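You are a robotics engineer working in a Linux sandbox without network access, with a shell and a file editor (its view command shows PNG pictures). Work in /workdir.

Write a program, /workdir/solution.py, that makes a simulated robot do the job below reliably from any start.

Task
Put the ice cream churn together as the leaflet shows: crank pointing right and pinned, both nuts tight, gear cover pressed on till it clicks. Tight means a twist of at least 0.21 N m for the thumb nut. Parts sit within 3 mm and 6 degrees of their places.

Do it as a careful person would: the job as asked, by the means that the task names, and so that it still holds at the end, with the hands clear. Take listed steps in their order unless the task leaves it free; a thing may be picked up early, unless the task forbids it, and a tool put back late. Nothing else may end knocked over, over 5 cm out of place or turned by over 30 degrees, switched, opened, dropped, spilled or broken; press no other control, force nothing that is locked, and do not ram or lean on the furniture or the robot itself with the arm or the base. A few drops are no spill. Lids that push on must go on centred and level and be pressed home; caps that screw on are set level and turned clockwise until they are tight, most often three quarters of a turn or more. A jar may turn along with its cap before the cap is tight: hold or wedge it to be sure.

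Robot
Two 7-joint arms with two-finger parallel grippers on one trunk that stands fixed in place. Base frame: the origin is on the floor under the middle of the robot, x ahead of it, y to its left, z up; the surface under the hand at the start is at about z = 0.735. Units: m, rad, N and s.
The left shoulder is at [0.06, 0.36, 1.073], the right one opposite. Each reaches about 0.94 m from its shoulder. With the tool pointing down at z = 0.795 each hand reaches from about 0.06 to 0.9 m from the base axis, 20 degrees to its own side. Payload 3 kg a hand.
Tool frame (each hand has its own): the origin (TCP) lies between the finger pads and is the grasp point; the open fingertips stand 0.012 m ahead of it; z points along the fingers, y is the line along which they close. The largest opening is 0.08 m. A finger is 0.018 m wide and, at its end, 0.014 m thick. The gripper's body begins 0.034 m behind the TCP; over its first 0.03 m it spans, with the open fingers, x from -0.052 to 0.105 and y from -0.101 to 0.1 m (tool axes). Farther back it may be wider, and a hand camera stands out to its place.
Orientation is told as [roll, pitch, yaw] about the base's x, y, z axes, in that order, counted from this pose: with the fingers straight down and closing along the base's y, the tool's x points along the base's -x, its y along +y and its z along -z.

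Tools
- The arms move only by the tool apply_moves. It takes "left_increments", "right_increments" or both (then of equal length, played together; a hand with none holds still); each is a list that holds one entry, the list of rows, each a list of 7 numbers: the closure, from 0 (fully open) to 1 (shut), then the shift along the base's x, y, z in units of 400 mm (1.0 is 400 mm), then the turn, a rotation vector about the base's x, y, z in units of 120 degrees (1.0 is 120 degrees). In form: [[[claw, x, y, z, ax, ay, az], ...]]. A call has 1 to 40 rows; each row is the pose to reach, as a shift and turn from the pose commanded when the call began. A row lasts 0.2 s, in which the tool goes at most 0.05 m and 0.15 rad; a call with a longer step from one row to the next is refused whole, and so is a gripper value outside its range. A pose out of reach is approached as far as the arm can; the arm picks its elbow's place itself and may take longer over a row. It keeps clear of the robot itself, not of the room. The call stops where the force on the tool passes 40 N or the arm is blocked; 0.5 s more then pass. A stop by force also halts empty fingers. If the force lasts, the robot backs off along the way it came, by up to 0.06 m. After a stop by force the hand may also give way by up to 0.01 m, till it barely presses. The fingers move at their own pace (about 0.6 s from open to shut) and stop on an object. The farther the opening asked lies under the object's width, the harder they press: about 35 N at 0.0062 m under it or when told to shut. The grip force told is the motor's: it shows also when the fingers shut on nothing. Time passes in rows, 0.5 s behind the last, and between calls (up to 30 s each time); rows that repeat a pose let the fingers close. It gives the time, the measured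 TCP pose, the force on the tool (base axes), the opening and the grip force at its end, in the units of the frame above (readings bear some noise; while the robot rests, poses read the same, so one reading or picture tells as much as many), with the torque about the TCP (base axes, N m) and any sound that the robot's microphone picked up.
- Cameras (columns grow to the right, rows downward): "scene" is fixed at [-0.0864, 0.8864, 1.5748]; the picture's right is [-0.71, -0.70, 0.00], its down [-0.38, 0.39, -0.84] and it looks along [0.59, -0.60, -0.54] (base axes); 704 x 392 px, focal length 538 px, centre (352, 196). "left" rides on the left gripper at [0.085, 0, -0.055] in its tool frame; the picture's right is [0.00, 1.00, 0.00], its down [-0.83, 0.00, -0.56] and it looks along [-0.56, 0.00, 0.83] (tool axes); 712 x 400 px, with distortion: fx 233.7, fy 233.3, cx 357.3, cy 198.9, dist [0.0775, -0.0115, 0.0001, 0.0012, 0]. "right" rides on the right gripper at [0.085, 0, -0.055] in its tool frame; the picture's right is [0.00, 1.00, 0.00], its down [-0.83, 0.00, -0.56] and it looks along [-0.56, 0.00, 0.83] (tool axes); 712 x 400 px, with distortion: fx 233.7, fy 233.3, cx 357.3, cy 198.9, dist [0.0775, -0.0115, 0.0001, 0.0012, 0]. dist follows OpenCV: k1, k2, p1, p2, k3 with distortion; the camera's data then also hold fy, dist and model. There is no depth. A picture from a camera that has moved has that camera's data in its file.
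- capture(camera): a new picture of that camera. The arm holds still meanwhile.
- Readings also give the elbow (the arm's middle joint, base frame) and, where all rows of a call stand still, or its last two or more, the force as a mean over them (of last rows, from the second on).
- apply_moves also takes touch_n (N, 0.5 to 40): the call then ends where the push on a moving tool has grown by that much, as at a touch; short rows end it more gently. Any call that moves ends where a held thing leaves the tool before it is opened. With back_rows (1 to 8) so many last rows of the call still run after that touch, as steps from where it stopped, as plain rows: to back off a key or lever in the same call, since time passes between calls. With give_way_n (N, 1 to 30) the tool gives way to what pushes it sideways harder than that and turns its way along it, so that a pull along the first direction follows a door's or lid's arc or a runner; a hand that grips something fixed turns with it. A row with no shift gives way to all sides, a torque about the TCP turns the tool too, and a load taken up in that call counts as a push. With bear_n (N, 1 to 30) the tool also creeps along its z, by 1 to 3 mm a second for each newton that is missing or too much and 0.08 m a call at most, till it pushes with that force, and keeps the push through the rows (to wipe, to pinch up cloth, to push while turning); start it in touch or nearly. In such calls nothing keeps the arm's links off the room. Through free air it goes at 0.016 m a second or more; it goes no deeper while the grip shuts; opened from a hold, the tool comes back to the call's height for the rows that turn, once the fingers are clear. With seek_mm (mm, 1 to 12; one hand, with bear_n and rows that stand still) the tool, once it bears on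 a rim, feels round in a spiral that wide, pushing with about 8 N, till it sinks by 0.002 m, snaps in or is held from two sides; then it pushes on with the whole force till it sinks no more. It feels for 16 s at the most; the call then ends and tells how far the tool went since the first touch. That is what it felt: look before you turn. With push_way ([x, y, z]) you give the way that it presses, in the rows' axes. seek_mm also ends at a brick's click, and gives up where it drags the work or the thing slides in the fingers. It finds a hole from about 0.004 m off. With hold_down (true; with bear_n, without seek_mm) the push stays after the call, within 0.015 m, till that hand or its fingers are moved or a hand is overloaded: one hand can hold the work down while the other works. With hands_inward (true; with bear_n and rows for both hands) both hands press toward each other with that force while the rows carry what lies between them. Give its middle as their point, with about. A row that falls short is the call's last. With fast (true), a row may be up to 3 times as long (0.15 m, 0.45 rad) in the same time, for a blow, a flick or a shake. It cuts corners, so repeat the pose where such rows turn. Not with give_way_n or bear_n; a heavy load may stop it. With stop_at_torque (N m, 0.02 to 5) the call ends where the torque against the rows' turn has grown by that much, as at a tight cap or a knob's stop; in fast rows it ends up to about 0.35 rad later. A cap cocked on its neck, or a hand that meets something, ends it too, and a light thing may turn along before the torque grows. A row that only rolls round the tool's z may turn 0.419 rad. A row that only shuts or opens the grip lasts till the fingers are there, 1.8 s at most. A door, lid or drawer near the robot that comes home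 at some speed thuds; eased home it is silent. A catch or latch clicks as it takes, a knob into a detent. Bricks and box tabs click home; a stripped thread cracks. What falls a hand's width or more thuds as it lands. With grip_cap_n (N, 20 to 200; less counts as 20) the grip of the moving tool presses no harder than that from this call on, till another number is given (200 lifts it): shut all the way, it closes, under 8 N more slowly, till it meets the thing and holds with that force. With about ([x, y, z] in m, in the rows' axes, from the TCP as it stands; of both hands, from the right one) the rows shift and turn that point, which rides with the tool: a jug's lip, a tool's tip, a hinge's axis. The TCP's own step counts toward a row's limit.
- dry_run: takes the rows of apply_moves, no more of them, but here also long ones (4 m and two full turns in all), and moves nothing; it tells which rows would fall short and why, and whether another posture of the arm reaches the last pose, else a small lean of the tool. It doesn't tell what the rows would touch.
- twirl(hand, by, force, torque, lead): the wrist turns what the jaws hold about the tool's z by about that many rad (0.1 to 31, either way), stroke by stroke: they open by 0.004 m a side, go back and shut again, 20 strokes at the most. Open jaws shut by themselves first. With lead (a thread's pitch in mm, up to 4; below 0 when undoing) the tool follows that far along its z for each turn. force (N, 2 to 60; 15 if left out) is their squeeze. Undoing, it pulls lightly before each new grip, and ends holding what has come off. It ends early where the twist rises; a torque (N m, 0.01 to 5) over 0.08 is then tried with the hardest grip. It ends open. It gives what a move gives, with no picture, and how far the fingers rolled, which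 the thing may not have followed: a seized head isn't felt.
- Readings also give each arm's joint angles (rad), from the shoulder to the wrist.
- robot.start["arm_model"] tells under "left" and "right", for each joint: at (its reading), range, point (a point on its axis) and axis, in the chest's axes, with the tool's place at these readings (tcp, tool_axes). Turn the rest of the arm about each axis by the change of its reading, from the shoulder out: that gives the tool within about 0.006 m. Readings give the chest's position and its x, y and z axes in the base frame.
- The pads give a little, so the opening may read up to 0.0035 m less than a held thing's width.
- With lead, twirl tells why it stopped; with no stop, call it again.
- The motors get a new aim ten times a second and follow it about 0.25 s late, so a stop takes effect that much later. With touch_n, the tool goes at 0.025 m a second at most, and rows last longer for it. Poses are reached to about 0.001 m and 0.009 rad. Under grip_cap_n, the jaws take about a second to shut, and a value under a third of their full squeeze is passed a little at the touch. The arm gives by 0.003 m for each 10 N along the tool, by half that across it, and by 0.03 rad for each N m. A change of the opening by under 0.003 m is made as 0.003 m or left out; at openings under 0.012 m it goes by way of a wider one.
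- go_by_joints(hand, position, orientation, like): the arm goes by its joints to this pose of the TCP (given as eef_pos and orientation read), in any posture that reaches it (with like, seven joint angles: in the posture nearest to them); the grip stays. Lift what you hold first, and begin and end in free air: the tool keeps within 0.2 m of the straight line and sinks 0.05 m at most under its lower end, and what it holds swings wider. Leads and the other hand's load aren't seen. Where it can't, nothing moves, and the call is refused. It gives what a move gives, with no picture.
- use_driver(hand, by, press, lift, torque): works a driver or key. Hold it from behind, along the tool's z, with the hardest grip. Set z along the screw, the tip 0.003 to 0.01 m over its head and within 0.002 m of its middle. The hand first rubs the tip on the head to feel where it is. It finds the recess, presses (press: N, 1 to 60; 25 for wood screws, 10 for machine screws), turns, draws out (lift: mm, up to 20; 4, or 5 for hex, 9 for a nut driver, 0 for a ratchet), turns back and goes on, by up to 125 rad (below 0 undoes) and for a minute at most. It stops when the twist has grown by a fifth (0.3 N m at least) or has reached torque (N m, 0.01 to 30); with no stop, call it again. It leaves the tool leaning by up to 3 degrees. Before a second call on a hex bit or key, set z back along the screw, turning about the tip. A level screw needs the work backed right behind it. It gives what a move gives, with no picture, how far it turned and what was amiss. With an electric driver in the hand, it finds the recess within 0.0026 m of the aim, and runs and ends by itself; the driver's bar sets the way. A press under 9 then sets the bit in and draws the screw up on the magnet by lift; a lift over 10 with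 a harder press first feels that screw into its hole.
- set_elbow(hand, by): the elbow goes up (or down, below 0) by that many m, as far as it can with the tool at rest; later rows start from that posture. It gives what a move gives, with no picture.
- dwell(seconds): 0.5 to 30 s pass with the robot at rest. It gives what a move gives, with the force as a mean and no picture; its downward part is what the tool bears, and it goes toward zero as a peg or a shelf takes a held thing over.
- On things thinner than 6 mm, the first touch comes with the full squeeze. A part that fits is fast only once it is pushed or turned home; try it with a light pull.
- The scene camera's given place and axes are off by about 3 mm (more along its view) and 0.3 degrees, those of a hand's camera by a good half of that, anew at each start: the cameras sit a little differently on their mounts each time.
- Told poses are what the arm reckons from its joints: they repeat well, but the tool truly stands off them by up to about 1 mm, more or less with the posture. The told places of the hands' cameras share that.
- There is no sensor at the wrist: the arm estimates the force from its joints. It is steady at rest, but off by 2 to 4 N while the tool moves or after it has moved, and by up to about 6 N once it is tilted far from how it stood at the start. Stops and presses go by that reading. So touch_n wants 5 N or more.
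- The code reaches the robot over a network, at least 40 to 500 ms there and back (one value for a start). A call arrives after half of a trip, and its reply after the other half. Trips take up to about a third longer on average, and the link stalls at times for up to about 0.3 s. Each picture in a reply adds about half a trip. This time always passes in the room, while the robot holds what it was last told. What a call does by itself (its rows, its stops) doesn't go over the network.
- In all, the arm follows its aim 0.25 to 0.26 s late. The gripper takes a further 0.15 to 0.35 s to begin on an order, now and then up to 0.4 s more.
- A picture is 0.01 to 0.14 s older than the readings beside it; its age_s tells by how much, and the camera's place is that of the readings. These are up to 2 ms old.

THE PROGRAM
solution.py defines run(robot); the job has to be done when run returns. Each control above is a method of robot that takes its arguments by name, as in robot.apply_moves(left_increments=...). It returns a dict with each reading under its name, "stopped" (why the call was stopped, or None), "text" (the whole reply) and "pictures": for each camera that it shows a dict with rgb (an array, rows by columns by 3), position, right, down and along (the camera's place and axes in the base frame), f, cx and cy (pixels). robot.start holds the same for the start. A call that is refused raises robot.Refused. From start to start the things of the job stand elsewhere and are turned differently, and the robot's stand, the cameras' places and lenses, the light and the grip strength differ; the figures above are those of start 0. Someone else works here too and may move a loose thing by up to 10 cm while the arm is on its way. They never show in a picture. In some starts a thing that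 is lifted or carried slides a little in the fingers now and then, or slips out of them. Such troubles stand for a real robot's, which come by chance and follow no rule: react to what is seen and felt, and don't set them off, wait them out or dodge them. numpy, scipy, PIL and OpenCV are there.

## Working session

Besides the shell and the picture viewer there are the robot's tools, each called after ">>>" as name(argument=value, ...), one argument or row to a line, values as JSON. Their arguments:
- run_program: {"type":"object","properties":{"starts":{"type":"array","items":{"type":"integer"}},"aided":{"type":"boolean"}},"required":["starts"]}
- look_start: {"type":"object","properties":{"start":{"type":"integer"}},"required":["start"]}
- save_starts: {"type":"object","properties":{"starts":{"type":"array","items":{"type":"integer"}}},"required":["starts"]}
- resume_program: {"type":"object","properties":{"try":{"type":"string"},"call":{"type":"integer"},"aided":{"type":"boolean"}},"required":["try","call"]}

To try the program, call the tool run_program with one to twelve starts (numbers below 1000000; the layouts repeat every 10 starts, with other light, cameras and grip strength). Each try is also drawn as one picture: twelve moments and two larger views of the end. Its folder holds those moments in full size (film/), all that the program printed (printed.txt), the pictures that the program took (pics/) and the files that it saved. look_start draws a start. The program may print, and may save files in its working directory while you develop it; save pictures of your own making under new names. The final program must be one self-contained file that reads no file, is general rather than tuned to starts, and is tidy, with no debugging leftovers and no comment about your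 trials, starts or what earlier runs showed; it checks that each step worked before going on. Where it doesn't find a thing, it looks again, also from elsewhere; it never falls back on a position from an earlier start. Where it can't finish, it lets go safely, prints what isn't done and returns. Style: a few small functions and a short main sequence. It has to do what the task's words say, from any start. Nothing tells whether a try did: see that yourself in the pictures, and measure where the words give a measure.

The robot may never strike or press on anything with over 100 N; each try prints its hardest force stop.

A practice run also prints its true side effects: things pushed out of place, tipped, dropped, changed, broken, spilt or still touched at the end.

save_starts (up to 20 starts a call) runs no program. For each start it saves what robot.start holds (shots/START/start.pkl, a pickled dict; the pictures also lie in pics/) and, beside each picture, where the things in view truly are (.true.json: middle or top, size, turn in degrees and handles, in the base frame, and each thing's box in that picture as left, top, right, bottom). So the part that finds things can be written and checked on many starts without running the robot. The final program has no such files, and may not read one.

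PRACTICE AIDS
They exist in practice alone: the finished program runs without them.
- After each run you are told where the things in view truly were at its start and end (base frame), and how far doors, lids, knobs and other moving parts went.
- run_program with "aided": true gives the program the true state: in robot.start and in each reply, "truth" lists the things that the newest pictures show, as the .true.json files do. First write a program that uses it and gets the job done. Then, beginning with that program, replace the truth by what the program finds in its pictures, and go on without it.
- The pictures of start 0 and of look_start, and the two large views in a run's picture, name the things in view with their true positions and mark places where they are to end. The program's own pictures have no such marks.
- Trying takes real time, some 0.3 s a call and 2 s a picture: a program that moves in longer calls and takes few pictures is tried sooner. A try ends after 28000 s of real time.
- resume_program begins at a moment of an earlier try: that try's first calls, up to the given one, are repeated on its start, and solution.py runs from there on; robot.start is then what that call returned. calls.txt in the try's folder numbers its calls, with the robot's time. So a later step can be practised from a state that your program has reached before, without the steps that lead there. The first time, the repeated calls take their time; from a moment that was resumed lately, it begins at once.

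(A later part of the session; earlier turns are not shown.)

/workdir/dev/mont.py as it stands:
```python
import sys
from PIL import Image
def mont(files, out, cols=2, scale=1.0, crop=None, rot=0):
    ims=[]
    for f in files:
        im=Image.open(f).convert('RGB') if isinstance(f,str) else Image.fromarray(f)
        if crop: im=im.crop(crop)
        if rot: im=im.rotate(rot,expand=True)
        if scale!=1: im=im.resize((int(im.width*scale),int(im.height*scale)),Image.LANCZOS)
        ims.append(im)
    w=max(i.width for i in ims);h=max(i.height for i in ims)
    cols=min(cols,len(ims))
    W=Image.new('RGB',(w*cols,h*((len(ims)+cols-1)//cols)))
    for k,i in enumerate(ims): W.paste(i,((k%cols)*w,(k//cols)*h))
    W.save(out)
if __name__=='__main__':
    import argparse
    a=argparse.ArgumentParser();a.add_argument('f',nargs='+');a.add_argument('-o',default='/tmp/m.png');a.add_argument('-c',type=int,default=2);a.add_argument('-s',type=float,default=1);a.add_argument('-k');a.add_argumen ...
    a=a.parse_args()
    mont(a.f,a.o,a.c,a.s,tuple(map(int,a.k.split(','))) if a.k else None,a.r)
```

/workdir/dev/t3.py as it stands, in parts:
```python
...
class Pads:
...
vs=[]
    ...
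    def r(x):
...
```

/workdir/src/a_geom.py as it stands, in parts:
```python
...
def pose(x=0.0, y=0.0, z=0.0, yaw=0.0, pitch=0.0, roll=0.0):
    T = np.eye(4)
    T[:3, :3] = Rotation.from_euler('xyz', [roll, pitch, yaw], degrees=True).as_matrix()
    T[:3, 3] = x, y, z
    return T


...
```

```bash
cd /workdir; cat src/a_geom.py src/b_see.py
```

```text
"""Puts the ice cream churn together in the order of its leaflet. Units: mm, degrees and N."""
from dataclasses import dataclass, field
from functools import cached_property

import cv2
import numpy as np
from scipy.ndimage import gaussian_filter1d
from scipy.spatial.transform import Rotation

TABLE = 735.0
UP = np.array([0.0, 0.0, 1.0])


# ---------------------------------------------------------------- geometry

def pose(x=0.0, y=0.0, z=0.0, yaw=0.0, pitch=0.0, roll=0.0):
    T = np.eye(4)
    T[:3, :3] = Rotation.from_euler('xyz', [roll, pitch, yaw], degrees=True).as_matrix()
    T[:3, 3] = x, y, z
    return T


def inv(T):
    return np.linalg.inv(T)


def moved(T, points):
    return np.asarray(points, float) @ T[:3, :3].T + T[:3, 3]


def unit(v):
    return v / (np.linalg.norm(v, axis=-1, keepdims=True) + 1e-12)


def wrap(angle, period=360):
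    return (angle + period / 2) % period - period / 2


def yaw_of(T):
    return np.degrees(np.arctan2(-T[0, 1], T[1, 1]))


def line(a, b, step):
    """Points on a segment, each with its direction."""
    a, b = np.array(a, float), np.array(b, float)
    n = max(1, round(np.linalg.norm(b - a) / step))
    return np.c_[a + np.outer((np.arange(n) + 0.5) / n, b - a), np.tile(unit(b - a), (n, 1))]


class Box:
    def __init__(self, colour, x, y, z, at=pose()):
        self.colour, self.at = colour, at
        self.low, self.high = np.array([x, y, z], float).T

    def distance(self, p):
        return np.maximum(self.low - p, p - self.high).max(axis=-1)

    def edges(self, step, eye):
        corners = [np.where([i & 1, i & 2, i & 4], self.high, self.low) for i in range(8)]
        return [line(corners[i], corners[i | bit], step) for i in range(8) for bit in (1, 2, 4) if not i & bit]


class Tube:
    """A cylinder or tube round z, or the sector of it within `arc` degrees of x."""

    def __init__(self, colour, inner, outer, z, at=pose(), arc=180):
        self.colour, self.at, self.arc, self.z = colour, at, np.radians(arc), z
        self.radii = [inner, outer] if inner else [outer]
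        self.low, self.high = np.array([-outer, -outer, z[0]], float), np.array([outer, outer, z[1]], float)

    def distance(self, p):
        r = np.hypot(p[..., 0], p[..., 1])
        d = np.maximum(r - self.radii[-1], np.maximum(self.z[0] - p[..., 2], p[..., 2] - self.z[1]))
        if len(self.radii) > 1:
            d = np.maximum(d, self.radii[0] - r)
        if self.arc < np.pi:
            d = np.maximum(d, np.abs(p[..., 1]) * np.cos(self.arc) - p[..., 0] * np.sin(self.arc))
        return d

    def edges(self, step, eye):
        def at(r, a, z):
            return np.stack([r * np.cos(a), r * np.sin(a), z + 0 * a], -1)
        found, ends = [], [-self.arc, self.arc] if self.arc < np.pi else []
        for r in self.radii:
            n = max(12, round(2 * self.arc * r / step))
            a = self.arc * (2 * (np.arange(n) + 0.5) / n - 1)
            found += [np.c_[at(r, a, z), at(1, a + np.pi / 2, 0)] for z in self.z]
            found += [line(at(r, a, self.z[0]), at(r, a, self.z[1]), step) for a in ends]
        found += [line(at(self.radii[0], a, z), at(self.radii[-1], a, z), step) for a in ends for z in self.z]
        r, away = self.radii[-1], np.hypot(eye[0], eye[1])
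        for side in (-1, 1) if away > r else ():
            a = np.arctan2(eye[1], eye[0]) + side * np.arccos(r / away)
            if np.cos(a) >= np.cos(self.arc):
                found.append(line(at(r, a, self.z[0]), at(r, a, self.z[1]), step) * [1, 1, 1, 2, 2, 2])
        return found


class Shape:
    """A union of solids, less those without a colour."""

    def __init__(self, *solids):
        self.solids = [s for s in solids if s.colour]
        self.holes = [s for s in solids if not s.colour]
        corners = np.vstack([moved(s.at, [np.where([i & 1, i & 2, i & 4], s.high, s.low) for i in range(8)])
                             for s in self.solids])
        self.low, self.high = corners.min(axis=0), corners.max(axis=0)
        self.step = np.clip(np.linalg.norm(self.high - self.low) / 70, 1.2, 3.0)

    @staticmethod
    def distances(solids, p):
        return [s.distance((p - s.at[:3, 3]) @ s.at[:3, :3]) for s in solids]

    def distance(self, p):
        d = np.min(self.distances(self.solids, p), axis=0)
        return np.maximum(d, -np.min(self.distances(self.holes, p), axis=0)) if self.holes else d

    def colours(self, p):
        return np.array([s.colour for s in self.solids])[np.argmin(self.distances(self.solids, p), axis=0)]

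    def edges(self, eye):
        """Points and directions of the creases, and of the outlines as seen from `eye`."""
        points, ways = [], []
        for s in self.solids + self.holes:
            e = np.vstack(s.edges(self.step, moved(inv(s.at), eye)))
            points.append(moved(s.at, e[:, :3]))
            ways.append(e[:, 3:] @ s.at[:3, :3].T)
        points, ways = np.vstack(points), np.vstack(ways)
        outline, ways = np.linalg.norm(ways, axis=1) > 1.5, unit(ways)
        u = unit(np.cross(ways, [0.31, 0.17, 0.93]))
        a = np.arange(16)[:, None, None] * np.pi / 8
        filled = (self.distance(points + 0.6 * (u * np.cos(a) + np.cross(ways, u) * np.sin(a))) < 0).sum(axis=0)
        keep = (filled > 1) & (filled < 15) & (outline | (np.abs(filled - 8) > 2))
        return points[keep], ways[keep]

    def hides(self, points, eye):
        way, t = unit(eye - points), np.full(len(points), 0.7)
        hidden, live = np.zeros(len(points), bool), np.arange(len(points))
        end = np.linalg.norm(eye - points, axis=1)
        for _ in range(45):
            d = self.distance(points[live] + way[live] * t[live, None])
            hidden[live] = d < -0.15
            t[live] += np.maximum(d, 0.8)
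            live = live[~hidden[live] & (t[live] < end[live])]
            if not len(live):
                break
        return hidden

    @cached_property
    def skin(self):
        """Points on the surface and their normals."""
        step = 1.5 * self.step
        axes = [np.arange(a - step / 3, b + step, step) for a, b in zip(self.low, self.high)]
        p = np.stack(np.meshgrid(*axes), -1).reshape(-1, 3)
        p = p[np.abs(self.distance(p)) < 0.7 * step]
        for _ in range(3):
            normal = unit(np.stack([self.distance(p + e) - self.distance(p - e) for e in 0.05 * np.eye(3)], -1))
            p = p - normal * self.distance(p)[:, None]
        keep = np.abs(self.distance(p)) < 0.1
        return p[keep], normal[keep]


# ---------------------------------------------------------------- pictures

class View:
    """A picture with its camera's pose; `fix` corrects the camera's seat on the hand."""

    def __init__(self, picture, fix=pose(), hand=None, width=80.0):
        self.image = picture['rgb'].astype(np.float32)
        u, _, vt = np.linalg.svd(np.array([picture['right'], picture['down'], picture['along']]).T)
        told = pose(*1000 * np.array(picture['position']))
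        told[:3, :3] = u @ vt
        self.pose, self.hand, self.width = told @ fix, hand, width
        self.eye = self.pose[:3, 3]
        self.focal = np.array([picture['f'], picture.get('fy', picture['f'])])
        self.centre = np.array([picture['cx'], picture['cy']]) + PIXEL_SHIFT
        self.dist = picture.get('dist', np.zeros(5))

    def project(self, points):
        q = (points - self.eye) @ self.pose[:3, :3]
        x, y = (np.clip(q[..., i] / np.maximum(q[..., 2], 1), -1.7, 1.7) for i in (0, 1))
        k1, k2, p1, p2, k3 = self.dist
        r2 = x * x + y * y
        gain = 1 + r2 * (k1 + r2 * (k2 + r2 * k3))
        return self.centre + self.focal * np.stack([x * gain + 2 * p1 * x * y + p2 * (r2 + 2 * x * x),
                                                    y * gain + 2 * p2 * x * y + p1 * (r2 + 2 * y * y)], -1)

    def inside(self, uv, margin=4):
        return ((uv > margin) & (uv < np.array(self.image.shape[1::-1]) - 1 - margin)).all(axis=-1)

    def sees(self, points, things):
        """Which of the points are in the picture, and behind none of the (shape, pose) pairs."""
        seen = self.inside(self.project(points))
        for shape, T in things:
            eye, p = moved(inv(T), self.eye), moved(inv(T), points)
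            middle, way = (shape.low + shape.high) / 2, unit(p - eye)
            near = np.linalg.norm(np.cross(middle - eye, way), axis=1) < np.linalg.norm(shape.high - middle)
            if (seen & near).any():
                seen[seen & near] = ~shape.hides(p[seen & near], eye)
        return seen

    def steps(self, uv, normal, reach):
        """The clearest steps of colour along each normal: their offsets in pixels and weights from 0 to 1."""
        s = np.arange(-reach - 2, reach + 2.1, 0.5)
        along = normal[:, None, ::-1] * [1, -1]
        grids = [(uv[:, None] + s[:, None] * normal[:, None] + t * along).astype(np.float32) for t in (-1.2, 0, 1.2)]
        colour = sum(cv2.remap(self.image, g, None, cv2.INTER_LINEAR, borderMode=cv2.BORDER_REPLICATE) for g in grids) / 3
        slope = 2 * np.linalg.norm(gaussian_filter1d(colour, 1.2, axis=1, order=1), axis=2)
        a, b, c = slope[:, :-2], slope[:, 1:-1], slope[:, 2:]
        contrast = b / (colour[:, 1:-1].mean(axis=2) + 40)
        weight = np.where((b > a) & (b >= c), contrast ** 2 / (contrast ** 2 + 0.06 ** 2), 0)
        offset = s[1:-1] + 0.25 * (a - c) / np.minimum(a - 2 * b + c, -1e-6)
        best = np.argsort(-weight, axis=1)[:, :2 + reach // 2]
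        return np.take_along_axis(offset, best, 1).clip(-99, 99), np.take_along_axis(weight, best, 1)


PIXEL_SHIFT = -0.5


def nudge(T, change, frame):
    """T shifted along and turned about the axes of `frame`."""
    step = pose(*change[:3])
    step[:3, :3] = Rotation.from_rotvec(change[3:], degrees=True).as_matrix()
    return frame @ step @ inv(frame) @ T


def measure(view, points, ways, frame, reach):
    """Steps near the projected edges, and how a nudge would move each edge along its normal."""
    uv = view.project(points)
    along = view.project(points + 0.1 * ways) - uv
    normal = unit(along)[:, ::-1] * [1, -1]
    slopes = [((view.project(moved(nudge(pose(), e, frame), points)) - uv) * normal).sum(axis=1) / 0.01
              for e in 0.01 * np.eye(6)]
    return (*view.steps(uv, normal, reach), np.stack(slopes, 1))


def match(offset, weight, shift, sigma):
    """For each edge point, the fit of the step that suits a shift best, and its offset."""
    fits = weight * np.exp(-0.5 * ((offset - shift[..., None]) / sigma) ** 2)
    best = fits.argmax(axis=-1)[..., None]
    return np.take_along_axis(fits, best, -1)[..., 0], np.take_along_axis(offset + 0 * fits, best, -1)[..., 0]


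def fit(shape, T, views, spread, others=(), frame=None):
    """Fits a shape's edges to the views, within `spread` along and about the axes of `frame`.

    Returns the pose and the share of its edges that the pictures bear out.
    """
    spread, total, quality = np.array(spread, float), np.zeros(6), 0.0
    frame = pose(*T[:3, 3]) if frame is None else frame
    for wide in (True, False):
        found = []
        for view in views:
            points, ways = shape.edges(moved(inv(T), view.eye))
            points, ways = moved(T, points), ways @ T[:3, :3].T
            seen = view.sees(points, [(shape, T), *others, *view.fingers()])
            seen &= np.linalg.norm(np.cross(ways, unit(points - view.eye)), axis=1) > 0.25
            if seen.sum() > 5:
                found.append(measure(view, points[seen], ways[seen], frame, 16 if wide else 4))
        if not found:
            return T, 0.0
        offset, weight, slopes = (np.concatenate(x) for x in zip(*found))
        slopes, change = slopes * spread, np.zeros(6)
        if wide:
            tries = np.random.default_rng(0).normal(size=(1200, 6)) * np.linspace(0, 1.3, 1200)[:, None]
            few = slice(None, None, 1 + len(offset) // 250)
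            scores = match(offset[few], weight[few], tries @ slopes[few].T, 1.6)[0].sum(axis=1)
            starts = tries[np.argsort(-scores)[:8]]
        best = -1
        for start in starts if wide else [change]:
            for sigma in (2, 2, 1.5, 1.5, 1.2, 1, 1, 0.8, 0.8, 0.8) if wide else (1,) * 3 + (0.8,) * 8:
                fits, target = match(offset, weight, slopes @ start, sigma)
                start = np.linalg.solve(slopes.T * fits @ slopes + 4 * np.eye(6), slopes.T * fits @ target - 4 * total)
            if fits.mean() > best:
                best, change = fits.mean(), start
        T, total, quality = nudge(T, change * spread, frame), total + change, best
    return T, quality
```

```bash
cd /workdir; cat dev/shapes0.py dev/vt.py dev/t3.py dev/base1.py
```

```text
# parametrised shapes for measuring
def AX(y, z): return pose(0, y, z, pitch=90)
D = dict(
 tub=dict(ri=78, ro=85.5, h=116, fl=13, ring_i=41, ring_o=44, ring_h=25, fin_a=29, fin_i=45, fin_h=82.7, fin_t=1.5, ear_i=80, ear_o=110, ear_w=25, ear_lo=116, ear_hi=126, stud=97, stud_r=4, stud_h=148, hoop=86.5, h1=18, h2=30, h3=84, h4=96),
 can=dict(ri=36, ro=38, h=98),
 dasher=dict(r=4.5, sq=3.5, sq_lo=106, h=128, R=33.5, t=1.5, top=84, bw=6, b1=6, m0=39, m1=45, b2=78),
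 lid=dict(R=42, t=10, rb=13, h=22, hole=7),
 pack=dict(ri=48, ro=74, a=55, h=96, cr=11, cx=61, ch=110),
 frame=dict(L=111, w=16, t=8, pad=84, pw=26, hole=97, hr=4.8, ro=23, ri=19.5, ch=19, floor=8, cr=6, hw=11, hh=20, h0=-70, h1=-21, b0=23, b1=47.5, s0=-107.5, sw=6, sz=10, px=-97, pr=2.8),
 nut=dict(R=13.3, h=18, r=4.5),
 gear=dict(R=16, t=6, r=9, h=26, sq=4),
 cover=dict(R=23, h=25),
 crank=dict(R=12, x0=-14, x1=0, sq=6.5, L=72, ax0=-11, ax1=-3, aw=6, hr=11, hx0=-62, hx1=-20, nr=8, nx1=0, z=12),
 pin=dict(R=7.5, lo=18, h=36, r=2.2),
 holder=dict(R=16.5, t=3, r=11, h=18),
)
def build(name, d):
    d = type('D', (), d)
    if name == 'tub':
        return Shape(Tube('wood', d.ri, d.ro, (0, d.h)), Tube('wood', 0, d.ri + 1, (0, d.fl)), Tube('steel', d.ring_i, d.ring_o, (0, d.ring_h)),
            *[Box('steel', (d.fin_i, d.ri + 1), (-d.fin_t, d.fin_t), (0, d.fin_h), pose(yaw=a + s * d.fin_a)) for a in (90, -90) for s in (1, -1)],
            *[Box('red', (-d.ear_w, d.ear_w), (d.ear_i, d.ear_o), (d.ear_lo, d.ear_hi), pose(yaw=a)) for a in (0, 180)],
            *[Tube('steel', 0, d.stud_r, (d.ear_hi - 2, d.stud_h), pose(y=s * d.stud)) for s in (1, -1)])
    if name == 'can': return Shape(Tube('steel', d.ri, d.ro, (0, d.h)), Tube('steel', 0, d.ro, (0, 3)))
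    if name == 'dasher':
        return Shape(Tube('steel', 0, d.r, (0, d.sq_lo)), Box('steel', (-d.sq, d.sq), (-d.sq, d.sq), (d.sq_lo, d.h)),
            *[Box('white', (-d.R, d.R), (-d.t, d.t), z, pose(yaw=a)) for a in (0, 90) for z in ((0, d.b1), (d.m0, d.m1), (d.b2, d.top))],
            *[Box('white', (d.R - d.bw, d.R), (-d.t, d.t), (0, d.top), pose(yaw=a)) for a in (0, 90, 180, 270)])
    if name == 'lid': return Shape(Tube('white', d.hole, d.R, (0, d.t)), Tube('white', d.hole, d.rb, (0, d.h)))
    if name == 'pack': return Shape(Tube('blue', d.ri, d.ro, (0, d.h), pose(-61), d.a), Tube('white', 0, d.cr, (d.h - 2, d.ch), pose(d.cx - 61)))
    if name == 'frame':
        return Shape(Box('red', (-d.w, d.w), (-d.L, d.L), (0, d.t)), *[Box('red', (-d.pw, d.pw), (d.pad, d.L), (0, d.t), pose(yaw=a)) for a in (0, 180)],
            Tube('red', d.ri, d.ro, (0, d.ch)), Tube('red', 0, d.ro, (0, d.floor)), Box('red', (d.h0, d.h1), (-d.hw, d.hw), (0, d.hh)), Box('red', (d.b0, d.b1), (-d.hw, d.hw), (0, d.hh)),
            Box('steel', (d.s0, d.h0 + 1), (-d.sw, d.sw), (d.sz - d.sw, d.sz + d.sw)),
            *[Tube(None, 0, r, (-1, 30), pose(x, y)) for x, y, r in ((0, d.hole, d.hr), (0, -d.hole, d.hr), (0, 0, d.cr), (d.px, 0, d.pr))])
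    if name == 'nut': return Shape(Tube('brass', d.r, d.R, (0, d.h)))
    if name == 'gear': return Shape(Tube('brass', 0, d.R, (0, d.t)), Tube('brass', 0, d.r, (0, d.h)), Box(None, (-d.sq, d.sq), (-d.sq, d.sq), (-1, 40)))
    if name == 'cover': return Shape(Tube('black', 0, d.R, (0, d.h)))
    if name == 'crank':
        return Shape(Tube('red', 0, d.R, (d.x0, d.x1), AX(0, d.z)), Box('red', (d.ax0, d.ax1), (-d.L, 0), (d.z - d.aw, d.z + d.aw)),
            Tube('wood', 0, d.hr, (d.hx0, d.hx1), AX(-d.L, d.z)), Tube('wood', 0, d.nr, (d.hx1 - 1, d.nx1), AX(-d.L, d.z)), Box(None, (-30, 10), (-d.sq, d.sq), (d.z - d.sq, d.z + d.sq)))
    if name == 'pin': return Shape(Tube('brass', 0, d.R, (d.lo, d.h)), Tube('steel', 0, d.r, (1, d.lo + 1)))
    if name == 'holder': return Shape(Tube('wood', 0, d.R, (0, d.t)), Tube('wood', 0, d.r, (0, d.h)))
def hand_fingers(width):
    return Shape(*[Box('black', (-11, 11), (width / 2 - 1, width / 2 + out), z, pose(yaw=a)) for a in (0, 180) for out, z in ((16, (-12, 13)), (22, (-24, -10)), (29, (-40, -20)))],
                 Box('white', (-22, 22), (-102, 102), (-110, -34)))
View.fingers = lambda s: [] if s.hand is None else [(hand_fingers(s.width), s.hand)]
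import sys, json, glob, time
sys.path.insert(0,'/workdir/dev')
from PIL import Image
from mont import mont
for f in ['src/a_geom.py','src/b_see.py','dev/shapes0.py']: exec(open('/workdir/'+f).read())
np.set_printoptions(precision=2,suppress=True,linewidth=200)
MOUNT=np.eye(4); MOUNT[:3,:3]=np.array([[0,1,0],[-0.8268,0,-0.5625],[-0.5625,0,0.8268]]).T; MOUNT[:3,3]=[85,0,-55]
def load(path,fix=pose(),width=80):
    path=path.replace('.png','')
    d=json.load(open(path+'.json')); d['rgb']=np.array(Image.open(path+'.png').convert('RGB'))
    v=View(d,fix,None,width); v.d=d; v.path=path
    if 'scene' not in path: v.hand=v.pose@inv(fix)@inv(MOUNT)
    return v
def overlay(view,things,S=4,margin=15,others=(),box=None,maxw=700):
    pts=[]
    for shape,T in things:
        p,w=shape.edges(moved(inv(T),view.eye)); p=moved(T,p)
        pts.append(view.project(p[view.sees(p,list(things)+list(others)+view.fingers())]))
    uv=np.vstack(pts); H,W=view.image.shape[:2]
    if len(uv)==0: return np.zeros((10,10,3),np.uint8)
    x0,y0=np.maximum(uv.min(0)-margin,0).astype(int); x1,y1=np.minimum(uv.max(0)+margin,[W,H]).astype(int)
    if box: x0,y0,x1,y1=box
    S=min(S,maxw/max(x1-x0,y1-y0))
    im=cv2.resize(view.image[y0:y1,x0:x1],None,fx=S,fy=S,interpolation=cv2.INTER_CUBIC).clip(0,255).astype(np.uint8)
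    for u in (uv-[x0,y0]+0.5)*S-0.5: cv2.circle(im,tuple(np.round(u*16).astype(int)),14,(255,0,255),-1,cv2.LINE_AA,4)
    return im
from vt import *
from scipy.optimize import least_squares
# pad outline: corners in tool frame (right pad), a..e
C0=np.array([[9,43.5,9.5],[9,50.5,9.5],[9,50.5,-9],[-9,50.5,-9],[-9,43.5,-9]],float)
class Pads:
    low=np.zeros(3);high=np.ones(3)
    def __init__(s,C): s.C=C
    def lines(s): return [line(a+(b-a)*.1,b+(a-b)*.1,0.7) for C in (s.C,s.C*[1,-1,1]) for a,b in zip(C,C[1:])]
    def edges(s,eye):
        e=np.vstack(s.lines()); return e[:,:3],e[:,3:]
    def hides(s,p,e): return np.zeros(len(p),bool)
vs=[]
import os
for s in range(200):
    if not os.path.exists(f'/workdir/shots/{s}'): continue
    for c in ('left','right'):
        v=load(f'/workdir/shots/{s}/pics/000_{c}'); v.H=v.hand; v.hand=None; vs.append(v)
if __name__=='__main__':
  C=C0.copy()
  for it in range(5):
    P=Pads(C); R=[];res=[];Q=[]
    for v in vs:
        T,q=fit(P,v.H,[v],[2,2,2,0,0,0],frame=v.H); R.append((inv(v.H)@T)[:3,3]);Q.append(q); v.T=T
        rr=[]
        for l in P.lines():
            o,w,_=measure(v,moved(T,l[:,:3]),l[:,3:]@T[:3,:3].T,T,4)
            f,t=match(o,w,np.zeros(len(o)),2.5); x=np.linspace(-1,1,len(o))
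            uv=v.project(moved(T,l[:,:3])); n=unit(v.project(moved(T,l[:,:3]+0.1*l[:,3:]))-uv)[:,::-1]*[1,-1]
            rr.append((uv+n*t[:,None],f))
        res.append(rr)
    R=np.array(R); print('mean',R.mean(0),'std',R.std(0),'q',np.mean(Q),np.min(Q))
    def r(x):
        Cx=x.reshape(5,3); out=[(Cx-C0).ravel()*0.3]
        for v,rr,d in zip(vs,res,R):
            T=v.H@pose(*(d-R.mean(0))); k=0
            for CC in (Cx,Cx*[1,-1,1]):
                U=v.project(moved(T,CC))
                for a,b in zip(U,U[1:]):
                    n=unit(b-a)[::-1]*[1,-1]; out.append(((rr[k][0]-a)@n)*rr[k][1]); k+=1
        return np.concatenate(out)
    s=least_squares(r,C.ravel(),loss='soft_l1',f_scale=0.3); C=s.x.reshape(5,3); print(C.tolist() if it==4 else '',np.sqrt(np.mean(s.fun**2)))
  print(np.round(C,2).tolist())
  P=Pads(C)
  mont([overlay(v,[(P,v.T)],S=3) for v in vs[:8]],'/tmp/m.png',2)
import numpy as np, time, pickle
from scipy.spatial.transform import Rotation as Rot
np.set_printoptions(suppress=True, linewidth=200)
R0 = np.diag([-1.0, 1.0, -1.0])
CAM = np.array([0.085, 0, -0.055])
CAMZ = np.array([-0.5625, 0, 0.8268])
Z = np.array([0, 0, 1.0]); TAB = 0.735
def rz(d): return Rot.from_euler('z', d, degrees=True).as_matrix()
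def ori(yaw=0, lean=0):
    """lean about the closing axis; + swings the fingers away from the camera side"""
    return rz(yaw) @ Rot.from_euler('y', -lean, degrees=True).as_matrix() @ R0
def stretch(side, p, R):
    S = np.array([0.06, 0.36 if side == 'left' else -0.36, 1.073])
    d = S - (np.asarray(p) - 0.207 * R[:, 2])
    a = d @ R[:, 2]
    return np.hypot(a, np.linalg.norm(d - a * R[:, 2]) - 0.088)
SKIP = ('text', 'truth', 'pictures', 'stopped', 't', 'arm_model')
class Arm:
    def __init__(s, robot, side):
        s.robot, s.side = robot, side
        s.last = robot.start
        s.sync()
        s.claw = 1.0 if s.last[side + '_grasp_force'] > 5 else float(np.clip(1 - s.last[side + '_gripper_width'] / 0.08, 0, 1))
    def meas(s):
        return np.array(s.last[s.side + '_eef_pos']), Rot.from_euler('xyz', s.last[s.side + '_orientation']).as_matrix() @ R0
    def sync(s):
        s.p, s.R = s.meas()
    def log(s, tag, p, R):
        r = s.last; m = s.meas()
        if r['stopped']: print('   STOPPED', r['stopped'].split('): ')[-1][:150].split('; the commanded')[0])
        for k in r:
            if k not in SKIP and not k.startswith(('left_', 'right_', 'chest', 'stop')) and 'joints allow' not in k: print('   >', k, ':', r[k])
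        if tag not in ('go', 'fix') or r['stopped']: print('#%d' % s.robot._n, s.side[0], tag, np.round(m[0] * 1000, 1), 'st %.3f' % stretch(s.side, p, R), 'err', np.round((m[0] - p) * 1000, 1), np.round(np.degrees(Rot.from_matrix(m[1] @ R.T).as_rotvec()), 1), 'F', r[s.side + '_ft_force'], 'T', r[s.side + '_torque'], 'w', r[s.side + '_gripper_width'], r[s.side + '_grasp_force'])
    def go(s, p=None, R=None, w=None, step=0.04, turn=0.14, hold=0, tag='go', **kw):
        p = s.p if p is None else np.array(p, float)
        R = s.R if R is None else R
        if w is not None: s.claw = 1 - w / 0.08
        d = p - s.p
        v = Rot.from_matrix(R @ s.R.T).as_rotvec()
        n = int(min(40 - hold, max(1, np.ceil(np.linalg.norm(d) / step), np.ceil(np.linalg.norm(v) / turn))))
        rows = [[float(x) for x in [s.claw, *(d * f / 0.4), *(v * f / np.radians(120))]] for f in [(i + 1) / n for i in range(n)] + [1] * hold]
        s.last = s.robot.apply_moves(**{s.side + '_increments': [rows]}, **kw)
        s.log(tag, p, R)
        if s.last['stopped'] or any('reach' in k for k in s.last) or 'bear_n' in kw or 'give_way_n' in kw: s.sync()
        else: s.p, s.R = p, R
        return s.last
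    def fine(s, p, R, n=2):
        s.go(p, R, step=0.02, hold=1)
        for i in range(n):
            m = s.meas(); e = p - m[0]; dR = R @ m[1].T
            if np.linalg.norm(e) < 0.0003 and Rot.from_matrix(dR).magnitude() < 0.003: break
            s.go(s.p + e, dR @ s.R, hold=1, tag='fix')
    def by(s, d, **kw): return s.go(s.p + np.array(d), **kw)
    def call(s, name, **kw):
        s.last = getattr(s.robot, name)(hand=s.side, **kw); s.log(name, s.p, s.R); s.sync(); return s.last
    def shot(s, tag=''):
        r = s.robot.capture(camera=s.side); upd(r); return r
T = {}
def upd(r):
    seen = {}
    for t in r.get('truth', []): seen.setdefault(t['name'], []).append(t)
    for k, v in seen.items():
        if len(v) >= len(T.get(k, [])): T[k] = v
def tp(name, i=0):
    t = T[name][i]; return np.array([*t['centre'][:2], TAB]), t['yaw'] + 90
def show(*names):
    for n in names:
        for t in T[n]: print('   TRUE', n, t['centre'], t['yaw'], t['tilt'], t['foot_top_z'])
def pick(A, g, R, w, up=0.06):
    A.go([*g[:2], max(A.p[2], g[2] + up)], R, w=w)
    A.go(g + up * Z); A.shot('pre')
    A.fine(g + 0.025 * Z, R); A.shot('pre2')
    A.by(-0.025 * Z, step=0.005, touch_n=8)
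    A.go(w=0, hold=1, tag='grip')
    A.by(0.01 * Z, step=0.005, hold=2); A.shot('held')
```

```bash
cd /workdir/dev; sed -i 's/^C0=.*/C0=np.array([[8.5,43,10],[8.5,50,10],[8.5,50,-4.5],[-9.5,50,-4.5],[-9.5,43,-4.5]],float)/' t3.py; time python3 t3.py
```

```text
mean [-0.59  0.02  0.74] std [1.41 0.86 1.58] q 0.7891534365573274 0.42564530452940974
 0.23134214871398934
mean [-0.12 -0.08  0.01] std [1.31 0.92 1.58] q 0.9481852162602532 0.5867271009761404
 0.2613477138660451
mean [ 0.02 -0.08 -0.02] std [1.31 0.92 1.58] q 0.9481783472188031 0.597209981759368
 0.26152599233888363
mean [ 0.02 -0.08 -0.02] std [1.31 0.92 1.57] q 0.9490225413525163 0.600238501540967
 0.26023168852184214
mean [ 0.02 -0.08 -0.02] std [1.3  0.91 1.57] q 0.949705345303413 0.602209125064125
[[6.045848464657587, 43.2618407104579, 11.939698840308846], [7.205321108089766, 50.39189760610119, 11.094461770300498], [9.457949281113365, 49.04114552830283, -4.658809883655351], [-8.914990737197867, 48.390662090988684, -5.2838366024572], [-10.129986581367397, 43.11901269050857, -4.495096249410486]] 0.25932951622773376
[[6.05, 43.26, 11.94], [7.21, 50.39, 11.09], [9.46, 49.04, -4.66], [-8.91, 48.39, -5.28], [-10.13, 43.12, -4.5]]
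real	0m21.562s
user	0m33.671s
sys	0m1.784s
```

View /tmp/m.png

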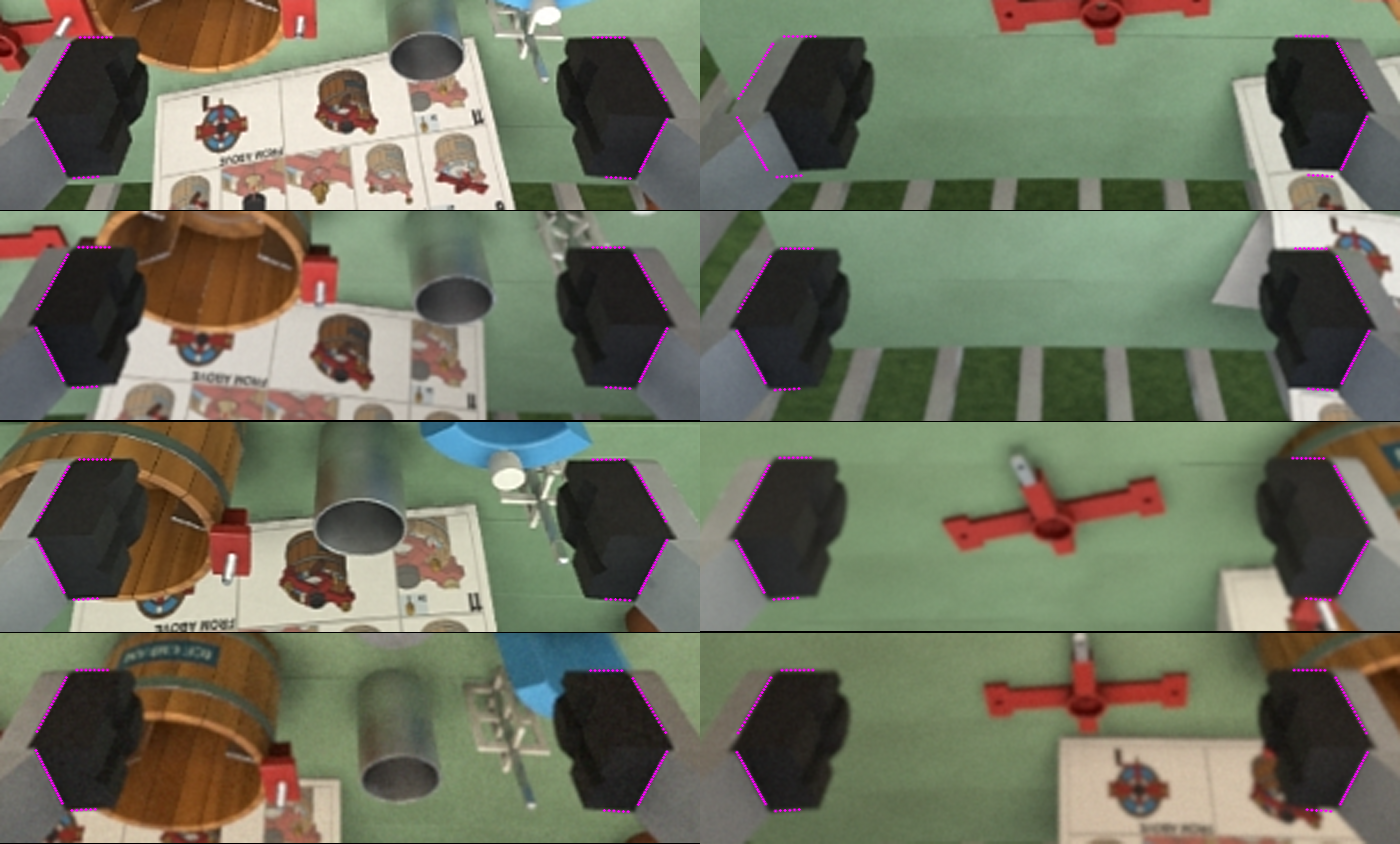

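View /workdir/start0/pics/000_scene.png

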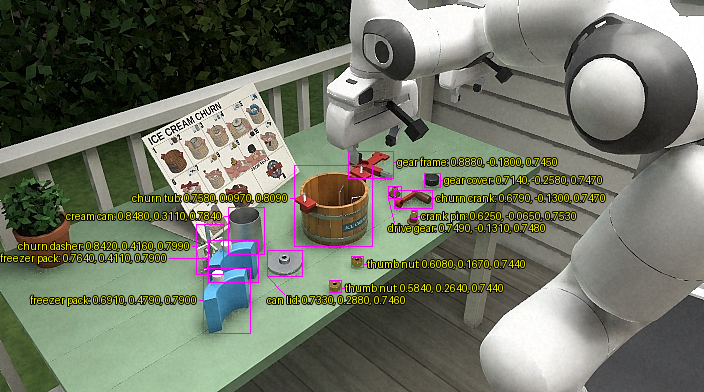

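```bash
cd /workdir/dev; cat > t4.py <<'E'
from t3 import *
C=np.array([[6.05,43.26,11.94],[7.21,50.39,11.09],[9.46,49.04,-4.66],[-8.91,48.39,-5.28],[-10.13,43.12,-4.5]])
P=Pads(C); out=[]
for v in vs:
    best=max((fit(P,v.H@pose(*d),[v],[1.5,1.5,1.5,0,0,0],frame=v.H) for d in [(0,0,0),(3,0,-3),(-3,0,3),(3,0,3),(-3,0,-3),(0,3,0),(0,-3,0)]),key=lambda r:r[1])
    out.append([*(inv(v.H)@best[0])[:3,3],best[1]])
out=np.array(out); print(out[:8]); print(out.mean(0),out.std(0),out.min(0),out.max(0)); print(np.corrcoef(out[:,:3].T))
print(np.sort(out[:,3])[:10])
v=vs[1]; print(v.d.keys(), {k:v.d[k] for k in v.d if k!='rgb'})
E
python3 t4.py; cat /workdir/shots/0/pics/000_left.true.json | head -c 1500
```

```text
[[-0.12 -0.82  0.35  0.97]
 [-3.38 -1.03  3.67  0.98]
 [-0.88  0.21  1.87  0.96]
 [-0.64 -1.12  0.21  0.96]
 [ 0.05 -0.11  1.83  0.98]
 [-1.14  0.09 -0.6   0.96]
 [-0.25  1.9   1.59  0.98]
 [-0.14 -1.39 -0.17  0.89]]
[-0.03 -0.04  0.02  0.95] [1.36 0.84 1.62 0.02] [-3.38 -1.75 -4.45  0.87] [4.71 2.55 3.67 0.98]
[[ 1.    0.1  -0.6 ]
 [ 0.1   1.    0.05]
 [-0.6   0.05  1.  ]]
[0.87 0.89 0.9  0.9  0.91 0.92 0.92 0.92 0.92 0.92]
dict_keys(['position', 'right', 'down', 'along', 'f', 'cx', 'cy', 'fy', 'dist', 'model', 'age_s', 'rgb']) {'position': [0.5137, -0.2061, 1.1274], 'right': [-0.0001, 1.0, 0.0017], 'down': [0.8268, -0.0009, 0.5625], 'along': [0.5625, 0.0014, -0.8268], 'f': 233.7, 'cx': 357.3, 'cy': 198.9, 'fy': 233.3, 'dist': [0.0775, -0.0115, 0.0001, 0.0012, 0], 'model': 'radial', 'age_s': 0.018}
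{"time_s": 0.0, "things": [{"name": "churn tub", "centre": [0.758, 0.097, 0.809], "size": [0.22, 0.169, 0.148], "yaw": -91.0, "tilt": 0, "foot_top_z": [0.735, 0.883], "box": [219, 185, 340, 282]}, {"name": "cream can", "centre": [0.848, 0.311, 0.784], "size": [0.076, 0.076, 0.098], "yaw": -89.0, "tilt": 0, "foot_top_z": [0.735, 0.833], "box": [369, 232, 406, 284]}, {"name": "churn dasher", "centre": [0.842, 0.416, 0.799], "size": [0.067, 0.067, 0.128], "yaw": -92.0, "tilt": 0, "foot_top_z": [0.735, 0.863], "box": [413, 244, 448, 285]}, {"name": "can lid", "centre": [0.733, 0.288, 0.746], "size": [0.084, 0.084, 0.022], "yaw": -98.0, "tilt": 0, "foot_top_z": [0.735, 0.757], "box": [359, 192, 396, 223]}, {"name": "freezer pack", "centre": [0.764, 0.411, 0.79], "size": [0.122, 0.046, 0.11], "yaw": -91.0, "tilt": 0, "foot_top_z": [0.735, 0.845], "box": [403, 210, 471, 259]}, {"name": "freezer pack", "centre": [0.691, 0.479, 0.79], "size": [0.122, 0.046, 0.11], "yaw": -79.0, "tilt": 0, "foot_top_z": [0.735, 0.845], "box": [437, 180, 520, 233]}, {"name": "gear frame", "centre": [0.888, -0.18, 0.745], "size": [0.222, 0.155, 0.021], "yaw": -83.0, "tilt": 0, "foot_top_z": [0.735, 0.756], "box": [154, 234, 247, 281]}, {"name": "drive gear", "centre": [0.749, -0.131, 0.748], "size": [0.035, 0.035, 0.026], "yaw": -114.0, "tilt": 0, "foot_top_z": [0.735, 0.761], "box": [185, 207, 204, 223]}, {"name": "churn crank", "centre": [0.679, -0.13, 0.747], "size": [0.095, 0.062, 0.025], "yaw": -90.
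```

```bash
cd /workdir; ls runs/005_start8/pics | grep -c png; ls runs/005_start8/pics | grep png | tr '\n' ' '; cat dev/mont.py dev/shots.py dev/tail.sh; python3 - <<'E'
import glob,sys
sys.path.insert(0,'/workdir/dev')
from mont import mont
import numpy as np
from PIL import Image
fs=sorted(glob.glob('/workdir/runs/005_start8/pics/*.png'))
import cv2
ims=[]
for f in fs[:48]:
    im=np.array(Image.open(f).convert('RGB').resize((267,150)))
    cv2.putText(im,f.split('/')[-1][:5],(5,15),0,0.5,(255,0,255),2); ims.append(im)
mont(ims,'/tmp/m.png',6)
E
```

```text
30
000_left.png 000_right.png 000_scene.png 003_right.png 005_right.png 009_right.png 011_right.png 015_right.png 017_right.png 021_right.png 023_right.png 026_right.png 029_right.png 031_right.png 034_right.png 038_left.png 041_left.png 044_left.png 047_left.png 050_left.png 053_left.png 055_left.png 057_left.png 060_left.png 062_left.png 064_left.png 070_left.png 072_left.png 074_left.png 078_left.png import sys
from PIL import Image
def mont(files, out, cols=2, scale=1.0, crop=None, rot=0):
    ims=[]
    for f in files:
        im=Image.open(f).convert('RGB') if isinstance(f,str) else Image.fromarray(f)
        if crop: im=im.crop(crop)
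        if rot: im=im.rotate(rot,expand=True)
        if scale!=1: im=im.resize((int(im.width*scale),int(im.height*scale)),Image.LANCZOS)
        ims.append(im)
    w=max(i.width for i in ims);h=max(i.height for i in ims)
    cols=min(cols,len(ims))
    W=Image.new('RGB',(w*cols,h*((len(ims)+cols-1)//cols)))
    for k,i in enumerate(ims): W.paste(i,((k%cols)*w,(k//cols)*h))
    W.save(out)
if __name__=='__main__':
    import argparse
    a=argparse.ArgumentParser();a.add_argument('f',nargs='+');a.add_argument('-o',default='/tmp/m.png');a.add_argument('-c',type=int,default=2);a.add_argument('-s',type=float,default=1);a.add_argument('-k');a.add_argument('-r',type=int,default=0)
    a=a.parse_args()
    mont(a.f,a.o,a.c,a.s,tuple(map(int,a.k.split(','))) if a.k else None,a.r)
import sys,glob,re,os
sys.path.insert(0,'/workdir/dev')
from mont import mont
def shots(run):
    d=glob.glob(f'/workdir/runs/{int(run):03d}_*')[0]
    fs=sorted([f for f in glob.glob(d+'/pics/*.png') if not os.path.basename(f).startswith('000')],key=lambda f:int(os.path.basename(f).split('_')[0]))
    return fs
if __name__=='__main__':
    import argparse
    a=argparse.ArgumentParser();a.add_argument('run');a.add_argument('i',nargs='*',type=int);a.add_argument('-c',type=int,default=2);a.add_argument('-s',type=float,default=1);a.add_argument('-k')
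    a=a.parse_args(); fs=shots(a.run)
    if not a.i: print([(i,os.path.basename(f)) for i,f in enumerate(fs)])
    else: mont([fs[i] for i in a.i],'/tmp/m.png',a.c,a.s,tuple(map(int,a.k.split(','))) if a.k else None)
#!/bin/bash
d=$(ls -d /workdir/runs/*/ | tail -${1:-1} | head -1); echo $d; cat $d/printed.txt
```

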